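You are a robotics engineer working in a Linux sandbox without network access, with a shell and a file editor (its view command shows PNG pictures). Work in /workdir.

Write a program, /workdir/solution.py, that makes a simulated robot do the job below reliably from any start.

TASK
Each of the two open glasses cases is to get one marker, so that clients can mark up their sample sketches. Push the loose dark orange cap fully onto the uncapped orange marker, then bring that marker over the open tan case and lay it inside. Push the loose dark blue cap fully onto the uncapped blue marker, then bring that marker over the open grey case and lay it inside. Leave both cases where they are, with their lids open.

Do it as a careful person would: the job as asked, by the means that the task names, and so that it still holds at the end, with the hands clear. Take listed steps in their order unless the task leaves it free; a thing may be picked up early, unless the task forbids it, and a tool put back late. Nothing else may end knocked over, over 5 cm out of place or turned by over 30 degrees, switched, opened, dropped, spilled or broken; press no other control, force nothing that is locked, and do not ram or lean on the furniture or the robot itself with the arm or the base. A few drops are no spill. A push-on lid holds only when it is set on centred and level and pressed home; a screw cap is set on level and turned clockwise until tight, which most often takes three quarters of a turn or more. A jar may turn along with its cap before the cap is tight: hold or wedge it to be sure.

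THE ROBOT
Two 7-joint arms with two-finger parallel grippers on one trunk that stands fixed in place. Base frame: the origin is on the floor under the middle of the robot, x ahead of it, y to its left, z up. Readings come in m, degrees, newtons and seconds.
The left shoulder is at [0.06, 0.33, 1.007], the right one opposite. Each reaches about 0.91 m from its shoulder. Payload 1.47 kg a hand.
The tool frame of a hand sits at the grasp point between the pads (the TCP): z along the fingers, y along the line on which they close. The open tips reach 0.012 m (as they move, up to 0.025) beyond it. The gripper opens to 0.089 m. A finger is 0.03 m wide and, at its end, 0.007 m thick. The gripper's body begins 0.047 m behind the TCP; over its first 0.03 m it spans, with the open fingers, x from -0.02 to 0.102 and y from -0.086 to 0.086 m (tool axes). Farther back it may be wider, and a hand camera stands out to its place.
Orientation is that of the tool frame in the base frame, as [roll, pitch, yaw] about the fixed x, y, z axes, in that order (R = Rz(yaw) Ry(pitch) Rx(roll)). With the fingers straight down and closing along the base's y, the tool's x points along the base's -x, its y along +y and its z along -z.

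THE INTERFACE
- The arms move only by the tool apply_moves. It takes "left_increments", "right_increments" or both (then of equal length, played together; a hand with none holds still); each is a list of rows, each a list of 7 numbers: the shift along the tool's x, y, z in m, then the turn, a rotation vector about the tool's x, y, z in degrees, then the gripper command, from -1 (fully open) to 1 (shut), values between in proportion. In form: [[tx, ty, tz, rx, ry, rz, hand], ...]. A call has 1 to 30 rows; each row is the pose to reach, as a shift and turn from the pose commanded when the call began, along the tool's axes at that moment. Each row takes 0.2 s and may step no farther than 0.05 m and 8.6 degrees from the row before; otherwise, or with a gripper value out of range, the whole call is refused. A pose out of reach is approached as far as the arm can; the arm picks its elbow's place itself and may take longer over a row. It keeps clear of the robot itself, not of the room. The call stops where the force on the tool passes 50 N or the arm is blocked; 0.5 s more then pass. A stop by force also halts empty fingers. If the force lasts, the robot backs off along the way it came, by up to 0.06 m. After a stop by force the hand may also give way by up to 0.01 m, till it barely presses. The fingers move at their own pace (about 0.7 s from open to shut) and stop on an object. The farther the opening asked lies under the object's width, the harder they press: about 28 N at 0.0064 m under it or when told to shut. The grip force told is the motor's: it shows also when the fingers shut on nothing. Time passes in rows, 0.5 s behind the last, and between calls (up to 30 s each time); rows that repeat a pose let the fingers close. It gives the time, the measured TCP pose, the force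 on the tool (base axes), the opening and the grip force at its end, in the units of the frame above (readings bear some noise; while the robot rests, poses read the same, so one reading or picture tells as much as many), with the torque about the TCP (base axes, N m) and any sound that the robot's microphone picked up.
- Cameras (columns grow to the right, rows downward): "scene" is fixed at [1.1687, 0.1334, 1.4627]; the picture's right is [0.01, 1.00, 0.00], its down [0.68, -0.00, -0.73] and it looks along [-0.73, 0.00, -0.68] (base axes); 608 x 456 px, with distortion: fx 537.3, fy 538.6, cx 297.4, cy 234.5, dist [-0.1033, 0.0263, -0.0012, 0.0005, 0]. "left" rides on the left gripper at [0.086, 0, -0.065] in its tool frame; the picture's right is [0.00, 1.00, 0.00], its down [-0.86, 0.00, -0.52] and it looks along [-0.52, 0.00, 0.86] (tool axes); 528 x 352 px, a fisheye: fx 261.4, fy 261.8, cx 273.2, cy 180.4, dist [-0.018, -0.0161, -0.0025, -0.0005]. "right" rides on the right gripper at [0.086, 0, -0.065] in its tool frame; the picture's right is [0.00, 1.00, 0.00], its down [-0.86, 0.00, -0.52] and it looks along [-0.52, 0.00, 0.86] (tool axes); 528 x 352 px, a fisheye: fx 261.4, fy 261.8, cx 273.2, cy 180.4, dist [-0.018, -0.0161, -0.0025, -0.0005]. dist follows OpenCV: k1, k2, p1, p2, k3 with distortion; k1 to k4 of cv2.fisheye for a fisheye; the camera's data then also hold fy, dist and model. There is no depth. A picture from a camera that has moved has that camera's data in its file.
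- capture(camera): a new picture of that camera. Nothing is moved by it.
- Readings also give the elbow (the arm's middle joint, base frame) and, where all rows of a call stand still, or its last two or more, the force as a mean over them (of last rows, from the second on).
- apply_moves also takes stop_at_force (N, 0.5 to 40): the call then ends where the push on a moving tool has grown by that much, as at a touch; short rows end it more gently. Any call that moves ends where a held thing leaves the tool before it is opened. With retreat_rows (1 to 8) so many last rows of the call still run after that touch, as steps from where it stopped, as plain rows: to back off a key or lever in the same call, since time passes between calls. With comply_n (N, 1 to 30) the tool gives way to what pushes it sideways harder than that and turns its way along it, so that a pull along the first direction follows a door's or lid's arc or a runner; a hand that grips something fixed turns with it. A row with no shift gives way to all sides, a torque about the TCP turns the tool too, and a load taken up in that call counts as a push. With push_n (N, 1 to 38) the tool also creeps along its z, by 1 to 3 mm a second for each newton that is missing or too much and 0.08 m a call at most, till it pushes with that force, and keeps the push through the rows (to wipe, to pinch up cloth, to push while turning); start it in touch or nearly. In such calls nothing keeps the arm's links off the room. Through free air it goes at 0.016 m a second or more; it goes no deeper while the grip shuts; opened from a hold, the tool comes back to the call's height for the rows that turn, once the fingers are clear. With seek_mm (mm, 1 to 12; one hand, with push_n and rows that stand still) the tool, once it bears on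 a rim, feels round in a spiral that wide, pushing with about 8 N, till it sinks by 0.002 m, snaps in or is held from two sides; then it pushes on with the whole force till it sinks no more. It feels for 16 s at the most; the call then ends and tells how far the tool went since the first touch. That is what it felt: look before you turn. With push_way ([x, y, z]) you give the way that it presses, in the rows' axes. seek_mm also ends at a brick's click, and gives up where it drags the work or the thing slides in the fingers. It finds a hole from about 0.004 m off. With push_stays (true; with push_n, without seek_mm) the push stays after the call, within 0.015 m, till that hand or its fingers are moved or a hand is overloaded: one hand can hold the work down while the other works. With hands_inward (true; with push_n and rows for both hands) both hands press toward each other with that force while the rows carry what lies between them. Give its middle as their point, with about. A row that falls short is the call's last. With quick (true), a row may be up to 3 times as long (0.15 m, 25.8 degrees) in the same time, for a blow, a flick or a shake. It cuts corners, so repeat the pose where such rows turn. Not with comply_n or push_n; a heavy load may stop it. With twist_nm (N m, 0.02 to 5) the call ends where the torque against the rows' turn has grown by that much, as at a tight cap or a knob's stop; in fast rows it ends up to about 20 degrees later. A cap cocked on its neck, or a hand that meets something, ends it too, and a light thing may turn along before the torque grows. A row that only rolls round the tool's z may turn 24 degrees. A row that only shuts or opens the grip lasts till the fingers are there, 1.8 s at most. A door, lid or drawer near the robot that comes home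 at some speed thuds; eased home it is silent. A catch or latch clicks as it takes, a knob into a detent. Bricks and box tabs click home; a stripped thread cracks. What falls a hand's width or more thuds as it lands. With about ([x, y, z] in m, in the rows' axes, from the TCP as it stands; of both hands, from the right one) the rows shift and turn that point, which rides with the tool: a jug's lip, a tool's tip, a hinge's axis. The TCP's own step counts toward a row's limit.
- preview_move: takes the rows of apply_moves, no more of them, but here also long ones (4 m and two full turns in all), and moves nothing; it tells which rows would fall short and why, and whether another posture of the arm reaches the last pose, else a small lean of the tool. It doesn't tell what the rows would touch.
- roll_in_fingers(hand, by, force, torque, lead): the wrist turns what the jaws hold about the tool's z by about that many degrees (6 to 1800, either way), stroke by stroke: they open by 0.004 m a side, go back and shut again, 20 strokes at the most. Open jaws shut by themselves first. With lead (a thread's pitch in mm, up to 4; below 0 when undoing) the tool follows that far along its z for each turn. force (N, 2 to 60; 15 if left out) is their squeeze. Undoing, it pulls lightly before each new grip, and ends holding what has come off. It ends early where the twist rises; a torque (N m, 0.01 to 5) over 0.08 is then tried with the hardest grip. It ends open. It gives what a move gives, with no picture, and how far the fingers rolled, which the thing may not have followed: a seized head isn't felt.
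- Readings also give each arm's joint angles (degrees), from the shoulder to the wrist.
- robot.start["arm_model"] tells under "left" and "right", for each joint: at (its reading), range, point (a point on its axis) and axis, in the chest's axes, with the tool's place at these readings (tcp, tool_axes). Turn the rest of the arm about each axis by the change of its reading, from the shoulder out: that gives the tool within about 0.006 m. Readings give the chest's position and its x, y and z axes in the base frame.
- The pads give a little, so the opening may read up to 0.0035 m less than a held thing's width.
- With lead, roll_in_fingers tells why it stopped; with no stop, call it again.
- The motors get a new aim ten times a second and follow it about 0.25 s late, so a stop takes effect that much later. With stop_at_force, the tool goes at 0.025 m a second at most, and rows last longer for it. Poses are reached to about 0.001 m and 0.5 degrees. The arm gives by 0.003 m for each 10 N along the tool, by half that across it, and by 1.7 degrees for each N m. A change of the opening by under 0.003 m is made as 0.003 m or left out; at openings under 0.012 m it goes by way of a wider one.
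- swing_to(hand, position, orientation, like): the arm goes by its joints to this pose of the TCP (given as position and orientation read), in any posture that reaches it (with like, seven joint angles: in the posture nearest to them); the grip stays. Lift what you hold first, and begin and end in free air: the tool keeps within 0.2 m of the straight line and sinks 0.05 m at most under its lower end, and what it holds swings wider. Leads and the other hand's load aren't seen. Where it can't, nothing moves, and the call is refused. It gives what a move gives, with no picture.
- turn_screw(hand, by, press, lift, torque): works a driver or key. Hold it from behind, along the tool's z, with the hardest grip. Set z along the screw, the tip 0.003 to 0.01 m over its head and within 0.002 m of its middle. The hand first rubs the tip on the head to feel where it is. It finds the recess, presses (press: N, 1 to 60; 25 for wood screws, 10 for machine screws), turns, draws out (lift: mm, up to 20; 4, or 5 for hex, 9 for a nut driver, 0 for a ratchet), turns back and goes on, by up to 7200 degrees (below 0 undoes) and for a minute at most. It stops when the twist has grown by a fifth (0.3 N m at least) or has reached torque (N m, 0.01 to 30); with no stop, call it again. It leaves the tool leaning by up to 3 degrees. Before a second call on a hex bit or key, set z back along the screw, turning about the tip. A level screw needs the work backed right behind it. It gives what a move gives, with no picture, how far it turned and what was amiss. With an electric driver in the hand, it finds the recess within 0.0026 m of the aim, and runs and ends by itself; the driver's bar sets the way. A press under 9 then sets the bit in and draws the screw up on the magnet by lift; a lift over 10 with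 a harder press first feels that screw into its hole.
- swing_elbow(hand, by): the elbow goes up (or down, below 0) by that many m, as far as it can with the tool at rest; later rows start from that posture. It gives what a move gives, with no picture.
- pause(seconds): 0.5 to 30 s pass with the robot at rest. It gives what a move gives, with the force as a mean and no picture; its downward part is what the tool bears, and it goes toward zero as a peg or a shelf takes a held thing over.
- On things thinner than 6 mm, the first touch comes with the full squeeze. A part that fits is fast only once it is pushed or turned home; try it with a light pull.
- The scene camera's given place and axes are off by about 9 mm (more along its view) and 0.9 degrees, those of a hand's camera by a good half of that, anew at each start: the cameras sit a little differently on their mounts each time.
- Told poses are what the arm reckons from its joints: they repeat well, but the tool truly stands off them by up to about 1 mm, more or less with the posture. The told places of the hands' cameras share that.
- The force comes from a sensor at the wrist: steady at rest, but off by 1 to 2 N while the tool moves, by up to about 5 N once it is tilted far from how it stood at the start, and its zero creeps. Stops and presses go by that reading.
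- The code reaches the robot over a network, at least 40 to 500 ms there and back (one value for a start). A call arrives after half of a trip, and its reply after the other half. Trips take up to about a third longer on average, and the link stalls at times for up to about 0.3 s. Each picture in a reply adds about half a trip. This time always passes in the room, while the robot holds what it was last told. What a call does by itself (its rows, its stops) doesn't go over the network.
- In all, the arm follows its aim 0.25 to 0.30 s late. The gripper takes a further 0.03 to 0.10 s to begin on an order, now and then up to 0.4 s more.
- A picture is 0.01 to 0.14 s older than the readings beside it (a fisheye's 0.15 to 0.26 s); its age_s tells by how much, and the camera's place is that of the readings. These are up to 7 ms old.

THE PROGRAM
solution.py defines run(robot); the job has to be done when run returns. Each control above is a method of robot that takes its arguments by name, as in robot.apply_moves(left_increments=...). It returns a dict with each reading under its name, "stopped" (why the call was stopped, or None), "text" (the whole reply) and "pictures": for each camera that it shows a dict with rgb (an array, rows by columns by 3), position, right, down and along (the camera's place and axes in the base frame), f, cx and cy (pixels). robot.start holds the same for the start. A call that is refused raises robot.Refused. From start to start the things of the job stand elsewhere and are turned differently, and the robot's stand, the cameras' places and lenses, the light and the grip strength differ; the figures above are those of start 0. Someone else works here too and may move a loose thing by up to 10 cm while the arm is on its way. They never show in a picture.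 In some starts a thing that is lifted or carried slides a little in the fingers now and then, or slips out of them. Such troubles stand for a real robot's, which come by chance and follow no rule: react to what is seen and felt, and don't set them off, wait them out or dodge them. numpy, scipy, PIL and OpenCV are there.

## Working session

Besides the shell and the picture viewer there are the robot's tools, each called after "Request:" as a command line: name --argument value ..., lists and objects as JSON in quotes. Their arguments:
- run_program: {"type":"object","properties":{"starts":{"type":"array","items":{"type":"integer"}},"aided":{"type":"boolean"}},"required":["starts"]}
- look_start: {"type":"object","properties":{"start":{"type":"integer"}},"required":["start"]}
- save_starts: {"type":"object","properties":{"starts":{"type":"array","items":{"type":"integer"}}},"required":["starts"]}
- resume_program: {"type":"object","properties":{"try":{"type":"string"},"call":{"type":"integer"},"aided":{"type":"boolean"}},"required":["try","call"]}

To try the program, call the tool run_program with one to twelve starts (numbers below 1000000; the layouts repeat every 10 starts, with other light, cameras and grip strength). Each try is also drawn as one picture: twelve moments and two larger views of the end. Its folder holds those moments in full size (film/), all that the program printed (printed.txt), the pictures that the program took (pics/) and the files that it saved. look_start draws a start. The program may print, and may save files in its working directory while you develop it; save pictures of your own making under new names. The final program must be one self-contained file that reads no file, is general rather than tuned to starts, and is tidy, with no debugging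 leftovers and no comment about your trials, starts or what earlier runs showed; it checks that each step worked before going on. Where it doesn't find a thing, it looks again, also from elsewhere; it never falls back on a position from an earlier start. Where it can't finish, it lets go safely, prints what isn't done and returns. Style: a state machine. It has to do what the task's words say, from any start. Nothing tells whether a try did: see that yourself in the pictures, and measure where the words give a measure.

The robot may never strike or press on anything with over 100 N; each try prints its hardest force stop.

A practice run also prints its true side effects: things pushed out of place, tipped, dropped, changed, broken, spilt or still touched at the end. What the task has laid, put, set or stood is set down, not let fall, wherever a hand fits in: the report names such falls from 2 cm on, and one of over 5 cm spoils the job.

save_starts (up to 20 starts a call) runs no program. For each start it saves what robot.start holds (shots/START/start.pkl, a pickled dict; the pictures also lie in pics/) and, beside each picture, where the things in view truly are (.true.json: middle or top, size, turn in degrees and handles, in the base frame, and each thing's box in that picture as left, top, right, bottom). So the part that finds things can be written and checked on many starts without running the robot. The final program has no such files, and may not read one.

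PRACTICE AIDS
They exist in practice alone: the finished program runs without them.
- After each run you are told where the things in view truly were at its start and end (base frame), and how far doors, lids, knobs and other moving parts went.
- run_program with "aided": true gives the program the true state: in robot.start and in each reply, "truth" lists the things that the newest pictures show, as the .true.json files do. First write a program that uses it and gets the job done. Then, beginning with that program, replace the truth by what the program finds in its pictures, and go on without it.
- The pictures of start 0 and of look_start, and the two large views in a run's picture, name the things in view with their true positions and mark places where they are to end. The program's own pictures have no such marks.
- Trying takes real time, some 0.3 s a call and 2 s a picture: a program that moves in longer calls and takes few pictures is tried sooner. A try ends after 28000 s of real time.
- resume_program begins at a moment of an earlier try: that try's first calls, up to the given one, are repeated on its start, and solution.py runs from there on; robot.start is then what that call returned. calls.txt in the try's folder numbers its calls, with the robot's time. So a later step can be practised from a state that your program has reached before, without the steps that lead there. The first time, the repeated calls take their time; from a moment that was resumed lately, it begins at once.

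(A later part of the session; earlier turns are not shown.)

```bash
cd /workdir && cat src/10_geom* src/20_shapes* src/30_arms*
```

```text
# ---------------------------------------------------------------- geometry

UP = np.array([0.0, 0.0, 1.0])
HANDS = ("left", "right")
OTHER = {"left": "right", "right": "left"}
OUTWARD = {"left": 1.0, "right": -1.0}


def unit(v):
    v = np.asarray(v, float)
    return v / max(np.linalg.norm(v), 1e-12)


def cross(a, b):
    return np.array([a[1] * b[2] - a[2] * b[1], a[2] * b[0] - a[0] * b[2], a[0] * b[1] - a[1] * b[0]])


def turn(vector):
    """Rotation matrix of a rotation vector given in degrees."""
    return Rotation.from_rotvec(np.asarray(vector, float), degrees=True).as_matrix()


def turn_vector(matrix):
    return Rotation.from_matrix(matrix).as_rotvec(degrees=True)


def pose(position, axes=None):
    matrix = np.eye(4)
    matrix[:3, 3] = position
    if axes is not None:
        matrix[:3, :3] = axes
    return matrix


def twisted(twist):
    """The pose given by a shift and a rotation vector in radians."""
    return pose(twist[:3], Rotation.from_rotvec(twist[3:6]).as_matrix())


def inverse(matrix):
    return pose(-matrix[:3, :3].T @ matrix[:3, 3], matrix[:3, :3].T)


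def apply(matrix, points):
    return points @ matrix[:3, :3].T + matrix[:3, 3]


def shifted(matrix, shift):
    return pose(matrix[:3, 3] + shift, matrix[:3, :3])


def strides(shifts, step=0.009):
    """Shifts a step apart that lead from none through the given ones."""
    return [a + (b - a) * k / count for a, b in zip([0 * UP, *shifts], shifts)
            for count in [int(np.ceil(np.linalg.norm(b - a) / step))] for k in range(1, count + 1)]


def axes_from(z, x):
    """Axes with the given z, and x as near as possible to the given one."""
    z = unit(z)
    x = np.asarray(x, float) - z * np.dot(x, z)
    if np.linalg.norm(x) < 1e-6:
        x = cross(z, np.eye(3)[np.argmin(abs(z))])
    x = unit(x)
    return np.array([x, cross(z, x), z]).T


def heading(degrees):
    return np.array([np.cos(np.radians(degrees)), np.sin(np.radians(degrees)), 0.0])


def bearing(v):
    return np.degrees(np.arctan2(v[1], v[0]))


def angle_between(a, b):
    return np.degrees(np.arctan2(np.linalg.norm(cross(a, b)), np.dot(a, b)))


def wrap(degrees):
    return (degrees + 180.0) % 360.0 - 180.0


def hand_axes(yaw, pitch=0.0, roll=0.0):
    """Fingers down, camera toward the heading yaw; pitch swings the fingers that way."""
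    return axes_from(-UP, heading(yaw)) @ turn([0, pitch, 0]) @ turn([roll, 0, 0])


def lean_and_yaw(axes):
    """Split a tool orientation into a lean from the vertical and a yaw."""
    lean = unit(cross(-UP, axes[:, 2])) * angle_between(-UP, axes[:, 2])
    return lean, bearing(turn(-lean) @ axes[:, 0])


# ---------------------------------------------------------------- shapes

@dataclass
class Box:
    frame: np.ndarray
    half: np.ndarray

    @staticmethod
    def spanning(x, y, z):
        ends = np.sort([x, y, z], axis=1)
        return Box(pose(ends.mean(1)), np.diff(ends, axis=1)[:, 0] / 2)

    def moved(self, matrix):
        return Box(matrix @ self.frame, self.half)

    def distance(self, points):
        over = abs((points - self.frame[:3, 3]) @ self.frame[:3, :3]) - self.half
        return np.linalg.norm(np.maximum(over, 0), axis=-1) + np.minimum(over.max(-1), 0)

    def surface(self, spacing):
        ticks = [np.linspace(-h, h, int(np.ceil(2 * h / spacing)) + 1) for h in self.half]
        grid = np.stack(np.meshgrid(*ticks, indexing="ij"), -1).reshape(-1, 3)
        return apply(self.frame, grid[(abs(grid) > self.half - 1e-9).any(1)])

    def hides(self, eye, points, margin=0.0):
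        """Which of the points lie behind the box, seen from the eye."""
        start = (eye - self.frame[:3, 3]) @ self.frame[:3, :3]
        way = (points - eye) @ self.frame[:3, :3] + 1e-12
        a, b = (-self.half - margin - start) / way, (self.half + margin - start) / way
        enter, leave = np.minimum(a, b).max(-1), np.maximum(a, b).min(-1)
        return (enter < leave) & (enter < 1) & (enter > 0)


def clearance(points, boxes):
    """Least distance of the points from the boxes, told up to 5 cm."""
    low, high, least = points.min(0), points.max(0), 0.05
    for box in boxes:
        centre, extent = box.frame[:3, 3], abs(box.frame[:3, :3]) @ box.half + least
        if (centre + extent > low).all() and (centre - extent < high).all():
            near = points[(abs(points - centre) < extent).all(1)]
            if len(near):
                least = min(least, box.distance(near).min())
    return least


def fingertip(opening):
    """How far the fingertips reach beyond the TCP."""
    return float(np.interp(opening, (0.0, 0.015, 0.03, 0.05, 0.07, FULL_OPENING),
                           (0.0243, 0.0253, 0.025, 0.0228, 0.0186, 0.0121)))


def finger_boxes(opening):
    inner, tip = opening / 2, fingertip(opening)
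    steps = ((FINGER_HALF, 0.0, FINGER_THICK, 0.0, 0.060),
             (0.011, 0.004, 0.014, 0.007, 0.060),
             (0.017, 0.004, 0.024, 0.040, 0.075))
    return [Box.spanning((-x, x), (side * (inner + y0), side * (inner + y1)), (tip - z0, tip - z1))
            for side in (1, -1) for x, y0, y1, z0, z1 in steps]


def gripper_boxes(opening):
    """Fingers, links and body, in the tool frame."""
    links = 0.043 + opening / 2
    return finger_boxes(opening) + [
        Box.spanning((-0.014, 0.014), (-links, links), (-0.090, fingertip(opening) - 0.062)),
        Box.spanning((-0.024, 0.024), (-0.050, 0.050), (-0.077, -0.047))]


def hand_boxes(opening):
    """The gripper with its wrist and its camera."""
    return gripper_boxes(opening) + [
        Box.spanning((-0.055, 0.040), (-0.053, 0.053), (-0.150, -0.077)),
        Box.spanning((-0.048, 0.048), (-0.048, 0.048), (-0.290, -0.150)),
        Box.spanning((0.068, 0.106), (-0.018, 0.018), (-0.095, -0.050)),
        Box.spanning((0.030, 0.085), (-0.010, 0.010), (-0.150, -0.085))]


@lru_cache(maxsize=None)
def hand_points(millimetres):
    return np.vstack([box.surface(0.006 if box.half.min() < 0.012 else 0.012)
                      for box in hand_boxes(millimetres / 1000)])


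@dataclass
class Part:
    """A marker, a cap or a capped marker. The frame's z runs from the rear or the mouth."""
    kind: str
    colour: str
    frame: np.ndarray

    @staticmethod
    def around(kind, colour, middle, axis):
        return Part(kind, colour, pose(middle - unit(axis) * LENGTH[kind] / 2, axes_from(axis, UP)))

    @property
    def axis(self):
        return self.frame[:3, 2]

    @property
    def length(self):
        return LENGTH[self.kind]

    @property
    def middle(self):
        return self.at(self.length / 2)

    @property
    def upright(self):
        return abs(self.axis[2]) > 0.9

    def at(self, station):
        return self.frame[:3, 3] + np.multiply.outer(station, self.axis)

    def moved(self, matrix):
        return replace(self, frame=matrix @ self.frame)

    def reversed(self):
        return Part.around(self.kind, self.colour, self.middle, -self.axis)

    def profile(self):
        if self.kind == "cap":
            return np.array(CAP)
        front = NIB if self.kind == "marker" else [(SHOULDER + s, r) for s, r in CAP]
        return np.array([*BARREL, *front])

    def boxes(self):
        pieces = [(RADIUS, 0, SHOULDER), (NIB[0][1], SHOULDER, self.length)] if self.kind == "marker" else [(RADIUS, 0, self.length)]
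        return [Box.spanning((-0.9 * r, 0.9 * r), (-0.9 * r, 0.9 * r), ends).moved(self.frame) for r, *ends in pieces]

    def points(self):
        stations = np.linspace(0, self.length, int(self.length / 0.005) + 1)
        radii = np.interp(stations, *self.profile().T)
        ring = np.array([heading(a) for a in range(0, 360, 45)])
        return apply(self.frame, (radii[:, None, None] * ring + np.outer(stations, UP)[:, None]).reshape(-1, 3))


@dataclass
class Case:
    """An open case. Its frame lies on the table: x along it, y toward the lid."""
    colour: str
    frame: np.ndarray

    @property
    def middle(self):
        return self.frame[:3, 3]

    @property
    def lid_frame(self):
        """The lid's own frame: that of the tray, mirrored in the rim and swung open."""
        hinge = np.array([0, CASE_OUTER[1], CASE_RIM])
        swing = pose(hinge, turn([-LID_ANGLE, 0, 0])) @ pose(-hinge)
        return self.frame @ swing @ pose([0, 0, CASE_RIM])

    def moved(self, matrix):
        return replace(self, frame=matrix @ self.frame)

    def lid_box(self):
        a, b = CASE_OUTER
        return Box.spanning((-a, a), (-b, b), (0, LID_DEPTH)).moved(self.lid_frame)

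    def side_walls(self):
        (a, b), height = CASE_OUTER, (0, CASE_RIM)
        return [Box.spanning((-a, a), (k * CASE_INNER[1], k * b), height).moved(self.frame) for k in (1, -1)]

    def end_walls(self):
        (a, b), height = CASE_OUTER, (0, CASE_RIM)
        return [Box.spanning((k * CASE_INNER[0], k * a), (-b, b), height).moved(self.frame) for k in (1, -1)]

    def boxes(self):
        return [self.lid_box()] + self.side_walls() + self.end_walls()

    def covers(self, point, margin=0.0):
        return bool((abs(apply(inverse(self.frame), point)[:2]) < np.add(CASE_INNER, margin)).all())


def displacement(before, after):
    """The least motion that takes one believed pose of a thing to another."""
    if isinstance(before, Case):
        return after.frame @ inverse(before.frame)
    swing = turn(unit(cross(before.axis, after.axis)) * angle_between(before.axis, after.axis))
    return pose(after.middle, swing) @ pose(-before.middle)


def separation(before, after):
    """How far the ends of a thing are apart in two believed poses."""
    ends = np.outer((-1, 1), [CASE_INNER[0], 0, 0]) if isinstance(before, Case) else np.outer((0, before.length), UP)
    return np.linalg.norm(apply(before.frame, ends) - apply(after.frame, ends), axis=1).max()


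def centred(part):
    """A part, in tool axes, as the closing pads leave it: midway between them."""
    flat = np.array([1.0, 0.0, 1.0])
    axis = unit(part.axis * flat)
    return replace(part, frame=pose(part.middle * flat - axis * part.length / 2, axes_from(axis, [0, 1, 0])))


def lies_in(part, case):
    ends = part.at(np.array([0.0, part.length]))
    low = ends[:, 2].max() < case.middle[2] + CASE_FLOOR + RADIUS + 0.007
    return low and all(case.covers(end, 0.003) for end in ends)


def cap_on(marker, depth):
    """The marker's cap, in line with it, with the nib this deep inside."""
    return Part("cap", marker.colour, pose(marker.at(MARKER_LENGTH - depth), marker.frame[:3, :3]))


def depth_in(marker, cap):
    """How deep the nib is in the cap; None unless the two are about in line."""
    offset = cap.at(0.0) - marker.at(MARKER_LENGTH)
    depth = -offset @ marker.axis
    aside, angle = (0.003, 10) if depth > 0 else (0.008, 25)
    if np.linalg.norm(cross(offset, marker.axis)) < aside and angle_between(marker.axis, cap.axis) < angle:
        return depth
    return None


def cap_side(marker):
    """The hand toward which the nib points."""
    return "left" if marker.axis[1] > 0 else "right"
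# ---------------------------------------------------------------- arms

class Arms:
    """The robot's controls in terms of absolute tool poses."""

    def __init__(self, robot):
        self.robot = robot
        self.reading = robot.start
        self.opening = {hand: robot.start[hand + "_width"] for hand in HANDS}
        self.shoulder, self.roll_sign = {}, {}
        chest = np.array(robot.start["chest position"])
        for hand in HANDS:
            model = robot.start["arm_model"][hand]
            self.shoulder[hand] = chest + model["point"][1]
            self.roll_sign[hand] = -np.sign(np.dot(model["axis"][6], model["tool_axes"][2]))

    def tool(self, hand):
        axes = Rotation.from_euler("xyz", self.reading[hand + "_orientation"], degrees=True)
        return pose(self.reading[hand + "_position"], axes.as_matrix())

    def width(self, hand):
        return self.reading[hand + "_width"]

    def force(self, hand):
        return np.array(self.reading[hand + "_wrist_force"])

    def posture(self, hand, tool):
        """With the elbow up: the shoulder's distance from the wrist, and the wrist's three angles."""
        z = tool[:3, 2]
        flange = tool[:3, 3] - WRIST_BACK * z - self.shoulder[hand]
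        forearm = unit(flange)
        for _ in range(3):
            wrist = flange - WRIST_ASIDE * unit(forearm - z * (forearm @ z))
            stretch = np.linalg.norm(wrist)
            bend = np.arccos(np.clip((stretch ** 2 + FOREARM ** 2 - UPPER_ARM ** 2) / (2 * stretch * FOREARM), -1, 1))
            dip = bend + FOREARM_SKEW - np.arcsin(wrist[2] / stretch)
            ahead = heading(bearing(wrist))
            forearm = ahead * np.cos(dip) - UP * np.sin(dip)
        side, hinge = cross(UP, ahead), cross(forearm, z)
        return (stretch, np.degrees(np.arctan2(hinge @ cross(forearm, side), hinge @ side)),
                angle_between(forearm, z), np.degrees(np.arctan2(hinge @ tool[:3, 0], -hinge @ tool[:3, 1])))

    def wrist_roll(self, hand, tool):
        return self.posture(hand, tool)[3]

    def line(self, hand, start, end, step=0.03, roll_now=None):
        """Poses from start to end, eased, yawing the way that the last joint allows."""
        lean0, yaw0 = lean_and_yaw(start[:3, :3])
        lean1, yaw1 = lean_and_yaw(end[:3, :3])
        roll0 = self.wrist_roll(hand, start)
        if roll_now is not None:
            roll0 = roll_now + wrap(roll0 - roll_now)
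        spin = wrap(yaw1 - yaw0)
        if abs(spin) > 20:
            spin += 360 * round((self.wrist_roll(hand, end) - roll0 - spin) / 360)
        shift = end[:3, 3] - start[:3, 3]
        degrees = abs(spin) + np.linalg.norm(lean1 - lean0)
        count = int(max(np.linalg.norm(shift) / step, degrees / 6.2)) + 1
        poses = []
        for k in range(1, count + 1):
            t = k / count - 0.3 * np.sin(2 * np.pi * k / count) / (2 * np.pi)
            axes = turn(lean0 + t * (lean1 - lean0)) @ hand_axes(yaw0 + t * spin)
            poses.append(pose(start[:3, 3] + t * shift, axes))
        return poses

    def path(self, hand, targets, step=0.03):
        """Poses from where the hand is through the targets."""
        here, poses = self.tool(hand), []
        roll_now = self.roll_sign[hand] * self.reading[hand + "_joint angles"][6]
        for target in targets:
            poses += self.line(hand, here, target, step, roll_now)
            here, roll_now = target, None
        return poses

    def rows(self, hand, poses):
        base = inverse(self.tool(hand))
        grip = float(np.clip(1 - 2 * self.opening[hand] / FULL_OPENING, -1, 1))
        rows, last = [], np.zeros(3)
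        for step in (base @ p for p in poses):
            short = turn_vector(step[:3, :3])
            last = min((short, short - 360 * unit(short)), key=lambda v: np.linalg.norm(v - last))
            rows.append([*map(float, step[:3, 3]), *map(float, last), grip])
        return rows

    def play(self, paths, rest=2, **options):
        """Run the hands along their poses; False if a call was stopped."""
        count = max(len(p) for p in paths.values()) + rest
        paths = {hand: p + p[-1:] * (count - len(p)) for hand, p in paths.items()}
        size = int(np.ceil(count / np.ceil(count / 21)))
        for first in range(0, count, size):
            rows = {hand + "_increments": self.rows(hand, p[first:first + size])
                    for hand, p in paths.items()}
            self.reading = self.robot.apply_moves(**rows, **options)
            if self.reading["stopped"]:
                return False
        return True

    def move(self, hand, *targets, step=0.03, **options):
        return self.play({hand: self.path(hand, targets, step)}, **options)

    def nudge(self, hand, shift, step=0.005, **options):
        return self.move(hand, shifted(self.tool(hand), shift), step=step, **options)

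    def trim(self, hand, target):
        """Take out what is left of the error at a pose just reached."""
        for _ in range(2):
            error = inverse(target) @ self.tool(hand)
            if np.linalg.norm(error[:3, 3]) < 0.0005 and np.linalg.norm(turn_vector(error[:3, :3])) < 0.35:
                break
            self.move(hand, target, step=0.005)

    def set_opening(self, hand, opening):
        self.opening[hand] = opening
        self.play({hand: [self.tool(hand)]}, rest=3)

    def raise_elbow(self, hand):
        """Undo the elbow's drift to the side; the tool stays where it is."""
        if abs(self.reading[hand + "_joint angles"][2]) > 40:
            try:
                self.reading = self.robot.swing_elbow(hand=hand, by=0.2)
            except self.robot.Refused:
                pass

    def rest(self, seconds=0.5):
        self.reading = self.robot.pause(seconds=seconds)

    def can_reach(self, hand, poses):
        """Ask the robot whether the hand can follow these poses from where it is."""
        stride = int(np.ceil(len(poses) / 30))
        rows = self.rows(hand, poses[::-stride][::-1])
        try:
            reply = self.robot.preview_move(**{hand + "_increments": rows})
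        except self.robot.Refused:
            return False
        return "would fall short" not in reply["text"]

    def picture(self, camera):
        return self.robot.capture(camera=camera)["pictures"][camera]
```

```bash
cd /workdir && cat src/50_eyes* ; cat dev/t4.py dev/t5.py dev/t3.py dev/state.py dev/inject.py
```

```text
# ---------------------------------------------------------------- finding things

@lru_cache(maxsize=None)
def stencil(length, width, yaw, flank):
    """A filter for a blob of this size and heading: its mean, less that of its surround."""
    reach = int((np.hypot(length, width) / 2 + 2 * flank) / MAP_STEP) + 1
    x, y = np.mgrid[-reach:reach + 1, -reach:reach + 1] * MAP_STEP
    c, s, _ = heading(yaw)
    beyond = np.maximum(abs(x * c + y * s) - length / 2, abs(y * c - x * s) - width / 2)
    core, surround = ramp(beyond, 0.0015, -0.0015), (beyond > 0.003) & (beyond < 0.003 + flank)
    return (core / core.sum() - 0.8 * surround / surround.sum()).astype(np.float32)


def peaks(picture, length, width, yaws, count, least):
    """The best places and headings of such a blob on a map."""
    layers = np.array([cv2.filter2D(picture, -1, stencil(length, width, yaw, 0.008), borderType=cv2.BORDER_CONSTANT)
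                       for yaw in yaws])
    best = layers.max(0)
    for _ in range(count):
        row, column = np.unravel_index(best.argmax(), best.shape)
        if best[row, column] < least:
            return
        yield MAP_LOW + MAP_STEP * np.array([row, column]), yaws[layers[:, row, column].argmax()]
        cv2.circle(best, (int(column), int(row)), int(max(0.012, length / 6) / MAP_STEP), 0.0, -1)


def freedom_of(thing, along, aside, degrees, airborne=False):
    """The twists by which a fit may move a thing: on the table, or also off it."""
    upright = isinstance(thing, Part) and thing.upright
    ahead = heading(0 if upright else bearing(thing.frame[:3, 0 if isinstance(thing, Case) else 2]))
    side, none = cross(UP, ahead), np.zeros(3)
    rows = [(ahead * (aside if upright else along), none), (side * aside, none)]
    rows += [] if upright else [(none, UP * np.radians(degrees))]
    rows += [(UP * aside, none), (none, side * np.radians(degrees))] if airborne else []
    return np.array(rows).reshape(-1, 6)


class Eyes:
    """Keeps the world's belief in step with what the hand cameras show."""

    def __init__(self, arms, world):
        self.arms, self.world = arms, world
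        self.mounts, self.wood = {}, {}
        self.faith = Counter()

    def view(self, hand, picture):
        blockers = [box.moved(self.arms.tool(h)) for h in HANDS
                    for box in (gripper_boxes if h == hand else hand_boxes)(self.arms.width(h))]
        view = View(picture, hand, self.arms.tool(hand), blockers)
        return self.prepared(view) if self.mounts else view

    def prepared(self, view):
        return view.mounted(self.mounts[view.hand]).tell_colours(self.wood[view.hand])

    def look(self, hand):
        return self.view(hand, self.arms.picture(hand))

    def calibrate(self, views):
        """Find the cameras' mounts, their colour of wood and the table's height."""
        self.mounts, self.world.table = calibrate(views, 0.01)
        if abs(self.world.table - TABLE_HEIGHT) < TABLE_DOUBT:
            self.mounts, self.world.table = calibrate(views, 1e-6)
        for hand in HANDS:
            self.wood[hand] = np.median(np.vstack([v.rgb[v.wood > 0] for v in views if v.hand == hand]), axis=0)
        for view in views:
            self.prepared(view)

    def map_table(self, views):
        """Note how far each point of the table is from its edge and from any strange thing on it."""
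        grid = plane(MAP_LOW, MAP_HIGH, MAP_STEP, self.world.table)
        bare = np.zeros(grid.shape[:2], bool)
        for view in views:
            pixels = view.project(grid)
            bare |= view.inside(pixels) & view.steep(grid, 0.3) & (sample(view.wood, pixels) > 0.5)
        for thing in (*self.world.cases.values(), *self.world.loose.values()):
            for box in thing.boxes():
                bare |= box.distance(grid) < (0.04 if isinstance(thing, Case) else 0.02)
        bare = cv2.medianBlur(bare.astype(np.uint8), 5)
        self.world.space = cv2.distanceTransform(bare, cv2.DIST_L2, 5) * MAP_STEP

    def in_the_way(self, key):
        """Boxes of all else that may hide this thing."""
        boxes = [box for other, part in self.world.loose.items() if other != key for box in part.boxes()]
        boxes += [box for hand, part in self.world.held.items() if part and World.key(part) != key
                  for box in part.moved(self.arms.tool(hand)).boxes()]
        boxes = [Box(box.frame, box.half - (0.001, 0.001, 0.003)) for box in boxes]
        return boxes + [box for colour, case in self.world.cases.items() if (colour, "case") != key for box in case.boxes()]

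    def near(self, thing, views):
        return [view for view in views if np.linalg.norm(thing.middle - view.eye) < SIGHT]

    def matched(self, key, thing, views, leeway):
        """The best fit of the thing near this pose: at rest on the floor or, for a marker, propped up."""
        views, boxes = self.near(thing, views), self.in_the_way(key)
        if not views:
            return Match(thing, 0.0, 0.0, 0.0)
        rest = thing if isinstance(thing, Case) else self.world.resting(thing)
        best = judge(fit(rest, views, boxes, freedom_of(rest, *leeway)), views, boxes)
        if key[1] == "marker" and best.edges < SURE and self.world.may_be_propped(thing):
            propped = judge(fit(thing, views, boxes, freedom_of(thing, 0.012, 0.012, 10, True)), views, boxes)
            heights = propped.thing.at(np.array([0, thing.length]))[:, 2] - self.world.table - RADIUS
            if propped.edges > best.edges + 0.1 and heights.max() > 0.005 and heights.min() > -0.006:
                return propped
        return best

    def paint_map(self, views, paint, height):
        """How much of a paint the views show at each point of a level plane."""
        grid = plane(MAP_LOW, MAP_HIGH, MAP_STEP, self.world.table + height)
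        total, count = np.zeros((2, *grid.shape[:2]), np.float32)
        for view in views:
            low, high = (np.clip((view.eye[:2] + k * 0.3 - MAP_LOW) / MAP_STEP, 0, None).astype(int) for k in (-1, 1))
            window = np.s_[low[0]:high[0], low[1]:high[1]]
            if grid[window].size:
                pixels = view.project(grid[window])
                seen = view.inside(pixels) & view.steep(grid[window], 0.3) & (sample(view.hands, pixels) == 0)
                total[window] += seen * sample(np.ascontiguousarray(view.paint[..., PAINTS.index(paint)]), pixels)
                count[window] += seen
        return total / np.maximum(count, 1)

    def guesses(self, key, views):
        """Rough poses at which the paint of this thing shows."""
        colour, name = key
        if name == "case":
            picture = self.paint_map(views, "lining", CASE_RIM)
            for spot, yaw in peaks(picture, *np.multiply(2, CASE_INNER), range(0, 180, 10), 6, 0.3):
                yield from (Case(colour, pose([*spot, self.world.table], turn(UP * (yaw + k)))) for k in (0, 180))
            return
        kind = "capped" if colour in self.world.capped else name
        paint = "dark " + colour if kind == "cap" else colour
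        length = LENGTH[kind] if kind == "cap" else MARKER_LENGTH
        for height in (RADIUS,) if kind == "cap" else (RADIUS, CASE_RIM):
            picture = self.paint_map(views, paint, height)
            if kind != "cap":
                picture += self.paint_map(views, "dark " + colour, height) * (0.5 if kind == "capped" else 0.2)
            for spot, yaw in peaks(picture, length, 0.011, range(0, 180, 15 if kind == "cap" else 6), 3, 0.2):
                for way in (1, -1):
                    yield Part.around(kind, colour, [*spot, self.world.table + height], way * heading(yaw))
        if kind == "cap":
            picture = np.mean([self.paint_map(views, paint, height) for height in (0.004, 0.02, 0.035)], axis=0)
            for spot, _ in peaks(picture, 0.009, 0.009, [0], 3, 0.25):
                for way in (1, -1):
                    yield Part.around(kind, colour, [*spot, self.world.table + CAP_LENGTH / 2], way * UP)

    def shell_colour(self, case, views):
        """Tan or grey, by the outside of the walls that face the cameras; None if too little of them shows."""
        points, outward = rounded(CASE_OUTER, CASE_CORNER)
        warmth = []
        for view, frame in itertools.product(views, (shifted(case.frame, UP * (CASE_RIM - 0.012)), case.lid_frame)):
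            wall = apply(frame, points + UP * 0.006)
            rays = view.eye - wall
            facing = (rays * (outward @ frame[:3, :3].T)).sum(1) > 0.35 * np.linalg.norm(rays, axis=1)
            facing &= (points[:, 1] < 0.03) & view.shows(wall, self_hiding(case, view.eye))
            warmth += list(sample(view.warmth, view.project(wall))[facing])
        return None if len(warmth) < 6 else "tan" if np.median(warmth) > 0.3 else "grey"

    def is_free(self, key, thing):
        """Whether nothing else is known to be where this thing would be."""
        if isinstance(thing, Case):
            return all(np.linalg.norm(case.middle - thing.middle) > 0.07
                       for colour, case in self.world.cases.items() if colour != key[0])
        core = thing.at(np.linspace(0.85, 1, 3) * CAP_LENGTH if thing.kind == "cap" else np.linspace(0.01, 0.11, 20))
        return clearance(core, self.in_the_way(key)) > 0.003

    def detect(self, key, views):
        """The best match of this thing anywhere in the views, or None."""
        matches = [self.matched(key, guess, views, SEARCH_LEEWAY[key[1]]) for guess in self.guesses(key, views)]
        matches = [m for m in matches if m.shown > 0.5 and m.paint > 0.4 and m.thing.middle[0] < MAP_HIGH[0]
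                   and self.is_free(key, m.thing)
                   and (key[1] != "case" or self.shell_colour(m.thing, views) == key[0])]
        return max(matches, key=lambda match: match.edges + 0.1 * match.paint, default=None)

    def follow(self, key, thing, views):
        """Refit a known thing. A cap is turned end for end once the looks at it speak for that."""
        match = self.matched(key, thing, views, FOLLOW_LEEWAY)
        if key[1] == "marker" and match.shown > 0.3:
            wide = self.matched(key, thing, views, SEARCH_LEEWAY["marker"])
            return wide if wide.edges > match.edges + 0.04 and wide.shown > match.shown - 0.15 else match
        if key[1] == "cap" and match.shown > 0.7 and match.edges > LIKELY:
            other = self.matched(key, match.thing.reversed(), views, FOLLOW_LEEWAY)
            self.faith[key] = min(self.faith[key] + match.edges - other.edges, 0.5)
            if self.faith[key] < -0.02:
                self.faith[key] *= -1
                return other
        return match

    def doubt(self, thing, views):
        """How far off the best of these views may put a thing."""
        return min(0.012 * np.sum((thing.middle - view.eye) ** 2) / (view.eye[2] - self.world.table) for view in views)

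    def update(self, views):
        """Correct, find or forget each thing that isn't held, as the views show it."""
        for key in self.world.unheld():
            known = self.world.thing(key)
            match = self.follow(key, known, views) if known else Match(None, 0.0, 0.0, 0.0)
            lacks = (match.edges < ABSENT) + int(match.paint < 0.15)
            absent = (match.shown > 0.6 and lacks > 0) or (match.shown > 0.35 and lacks == 2 and key[1] != "case")
            if not known or (key[1] != "case" or absent) and (match.shown < 0.3 or match.edges < SURE):
                found = self.detect(key, views)
                if found and self.outdoes(key, found, match, absent or not known):
                    match, absent, self.faith[key] = found, False, 0.0
            if absent:
                self.world.forget(key)
            elif match.shown > 0.3 and match.edges > LIKELY and match.paint > 0.25:
                doubt = self.doubt(match.thing, views) * (1 if match.shown > 0.45 else 2)
                if not known or doubt < 0.003 or separation(known, match.thing) > 2 * doubt:
                    self.world.place(key, match.thing)

    @staticmethod
    def outdoes(key, found, followed, lost):
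        """Whether a thing found afresh is to be believed rather than the one followed."""
        if lost:
            return found.edges > FOUND[key[1]]
        if followed.shown <= 0.3:
            return found.shown > 0.8 and found.edges > SURE and found.paint > 0.7
        if followed.paint > 0.5 and np.linalg.norm(found.thing.middle - followed.thing.middle) > 0.05:
            return False
        return found.edges > max(followed.edges + 0.08, FOUND[key[1]]) and (found.shown > 0.8 or followed.edges < LIKELY)

    def turn_round(self, hand):
        """Believe that the held cap points the other way."""
        self.world.held[hand] = self.world.held[hand].reversed()
        self.faith[World.key(self.world.held[hand])] = 0.3

    def check_grip(self, hand):
        """See whether the held part has slid or swung between the pads."""
        self.regrip(hand, self.look(hand))

    def regrip(self, hand, view):
        part, (x, y, z), none = self.world.held[hand].moved(view.tool), view.tool[:3, :3].T, np.zeros(3)
        freedom = np.array([(x * 0.006, none), (z * 0.005, none), (none, y * np.radians(8))]).reshape(-1, 6)
        before, after = (judge(p, [view], []) for p in (part, fit(part, [view], [], freedom)))
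        if after.edges > max(before.edges + 0.1, LIKELY) and separation(part, after.thing) > (0.004 if part.kind == "cap" else 0.002):
            self.world.held[hand] = after.thing.moved(inverse(view.tool))
exec(open('/workdir/dev/state.py').read())
run=sys.argv[1]; key=(sys.argv[2],'marker')
D,get,n=load(run)
md=lambda m: m and '%s ax %s sh %.2f e %.2f p %.2f'%(np.round(m.thing.at(.075),4),np.round(m.thing.frame[:3,2],2),m.shown,m.edges,m.paint)
for i in map(int,sys.argv[3:]):
    l=D['pics'][i]; _,A,W,P=at(run,l['n']-1); W.capped.add(key[0]); W.loose.pop(key,None)
    E=Eyes(A,W); v=get(i)
    tr={t['name']:t for t in l['truth']}; m,c=np.array(tr[NAMES[key[0]]]['centre']),np.array(tr[NAMES[key[0]]+' cap']['centre'])
    T=Part('capped',key[0],pose(m-unit(c-m)*.075,axes_from(c-m,UP))); print('true',md(judge(T,[v],E.in_the_way(key))),E.is_free(key,T))
    if len(sys.argv)==4:
        for g in E.guesses(key,[v]): r=E.matched(key,g,[v],SEARCH_LEEWAY['marker']); print(np.round(g.middle,3),np.round(g.axis,2),W.may_be_propped(g),'->',md(r),E.is_free(key,r.thing))
    print('detect',md(E.detect(key,[v])))
exec(open('/workdir/dev/state.py').read())
run=sys.argv[1]; key=(sys.argv[2],'marker'); i=int(sys.argv[3])
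D,get,n=load(run); l=D['pics'][i]; _,A,W,P=at(run,l['n']-1); E=Eyes(A,W); v=get(i)
tr={t['name']:t for t in l['truth']}; m,c=np.array(tr[NAMES[key[0]]]['centre']),np.array(tr[NAMES[key[0]]+' cap']['centre'])
T=Part('capped',key[0],pose(m-unit(c-m)*.075,axes_from(c-m,UP)))
e=measure(T,[v],E.in_the_way(key),3); L=apply(inverse(T.frame),e.points); side=abs(e.across@T.axis)<0.3; sg=e.across@cross(UP,T.axis)>0
np.set_printoptions(precision=2)
for lo,hi in((0,.035),(.036,.05),(.05,.119),(.12,.16)):
    for s in(True,False):
        k=side&(sg==s)&(L[:,2]>lo)&(L[:,2]<hi); print(lo,s,k.sum(),e.response[k].mean(0))
print('rims',(~side).sum(),e.response[~side].mean(0))
im=canvas(v,5); draw(im,v,T,E.in_the_way(key),5); u=(v.project(T.middle)*5).astype(int); cv2.imwrite('dev/a.png',im[max(u[1]-400,0):u[1]+400,u[0]-350:u[0]+350])
exec(open('/workdir/dev/state.py').read())
run,i=sys.argv[1],int(sys.argv[2]); key=tuple(sys.argv[3:5])
D,get,n=load(run); l=D['pics'][i]; _,A,W,P=at(run,l['n']-1)
b=l['belief']; W.loose={k:Part(*p) for k,p in b['loose'].items()}; W.held={h:p and Part(*p) for h,p in b['held'].items()}
E=Eyes(A,W); v=get(i); im=canvas(v,2)
md=lambda m: m and '%s ax %s shown %.2f edges %.2f paint %.2f'%(np.round(m.thing.middle,4),np.round(m.thing.frame[:3,2],2),m.shown,m.edges,m.paint)
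print({k:pdesc(p) for k,p in b['loose'].items()})
if W.thing(key):
    m=E.follow(key,W.thing(key),[v]); print('follow',md(m)); draw(im,v,m.thing,E.in_the_way(key))
f=E.detect(key,[v]); print('detect',md(f))
if f: draw(im,v,f.thing,E.in_the_way(key),col=(255,255,0))
cv2.imwrite('dev/a.png',im)
exec(open('/workdir/dev/util.py').read()); exec(open('/workdir/dev/truthparts.py').read())
class R:
    Refused=Exception
    def __init__(s,st): s.start=st
    def preview_move(s,**k): return {'text':''}
def at(run,n):
    D=pickle.load(open(glob.glob('/workdir/runs/*'+run)[-1]+'/log.pkl','rb'))
    l=[t for t in D['trace'] if t['n']<=n][-1]; b=([t for t in D['trace'] if t['n']>n]+[l])[0]['belief']
    A=Arms(R(pickle.load(open('/workdir/shots/0/start.pkl','rb')))); A.reading=dict(A.reading)
    for h in HANDS:
        A.reading[h+'_position']=l['T'][h][:3,3]; A.reading[h+'_orientation']=Rotation.from_matrix(l['T'][h][:3,:3]).as_euler('xyz',degrees=True)
        A.reading[h+'_width']=l['w'][h]; A.reading[h+'_joint angles']=l['q'][h]
    W=World(); W.table=b['table']; W.cases={k:Case(k,f) for k,f in b['cases'].items()}; W.loose={k:Part(*p) for k,p in b['loose'].items()}
    W.held={h:p and Part(*p) for h,p in b['held'].items()}; W.capped={p.colour for p in [*W.loose.values(),*W.held.values()] if p and p.kind=='capped'}
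    G=plane(MAP_LOW,MAP_HIGH,MAP_STEP,0); W.space=np.minimum(G[...,0]-0.40,0.83-G[...,0]); W.centre=np.array([.6,0,.75])
    return D,A,W,Planner(A,W)
def tdesc(T):
    lean,yaw=lean_and_yaw(T[:3,:3]); return '%s yaw %.0f lean %.0f'%(np.round(T[:3,3],3),yaw,np.linalg.norm(lean))
def pdesc(p): return '%s %s ax %s'%(p[0],np.round(Part(*p).middle,4),np.round(p[2][:3,2],2))

def inject(s,name,kw):
    """development only: drop the load near a case, or elsewhere"""
    if name!='apply_moves' or not s.m or s.state not in('lay','set_down'): return None
    if 'dice' not in s.__dict__: s.dice=np.random.default_rng(int(s.start['pictures']['left']['rgb'].sum())); s.drops=Counter()
    for h in HANDS:
        p=s.m.world.held[h]; rows=kw.get(h+'_increments')
        if not p or not rows or len(rows)<5 or rows[0][6]<0.99 or 'stop_at_force' in kw: continue
        T=s.tools()[h]; mids=[apply(T@pose(r[:3],turn(r[3:6])),p.middle) for r in rows]
        if p.kind=='capped':
            ok=[k for k,m in enumerate(mids) if s.m.case.covers(m,0.06)]; lim,pr=3,0.6
        else: ok=list(range(len(rows))); lim,pr=1,0.25
        if ok and s.drops[p.colour,p.kind]<lim and s.dice.random()<pr:
            s.drops[p.colour,p.kind]+=1; k=int(s.dice.choice(ok))
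            s.r.apply_moves(**{h+'_increments':rows[:k+1]})
            s.r.apply_moves(**{h+'_increments':[[0,0,0,0,0,0,0.2]]*3})
            print('   INJECT',p.kind,np.round(mids[k],3))
            return dict(s.r.apply_moves(**{h+'_increments':[[0,0,0,0,0,0,1]]*4}),stopped='held thing left')
    return None
```

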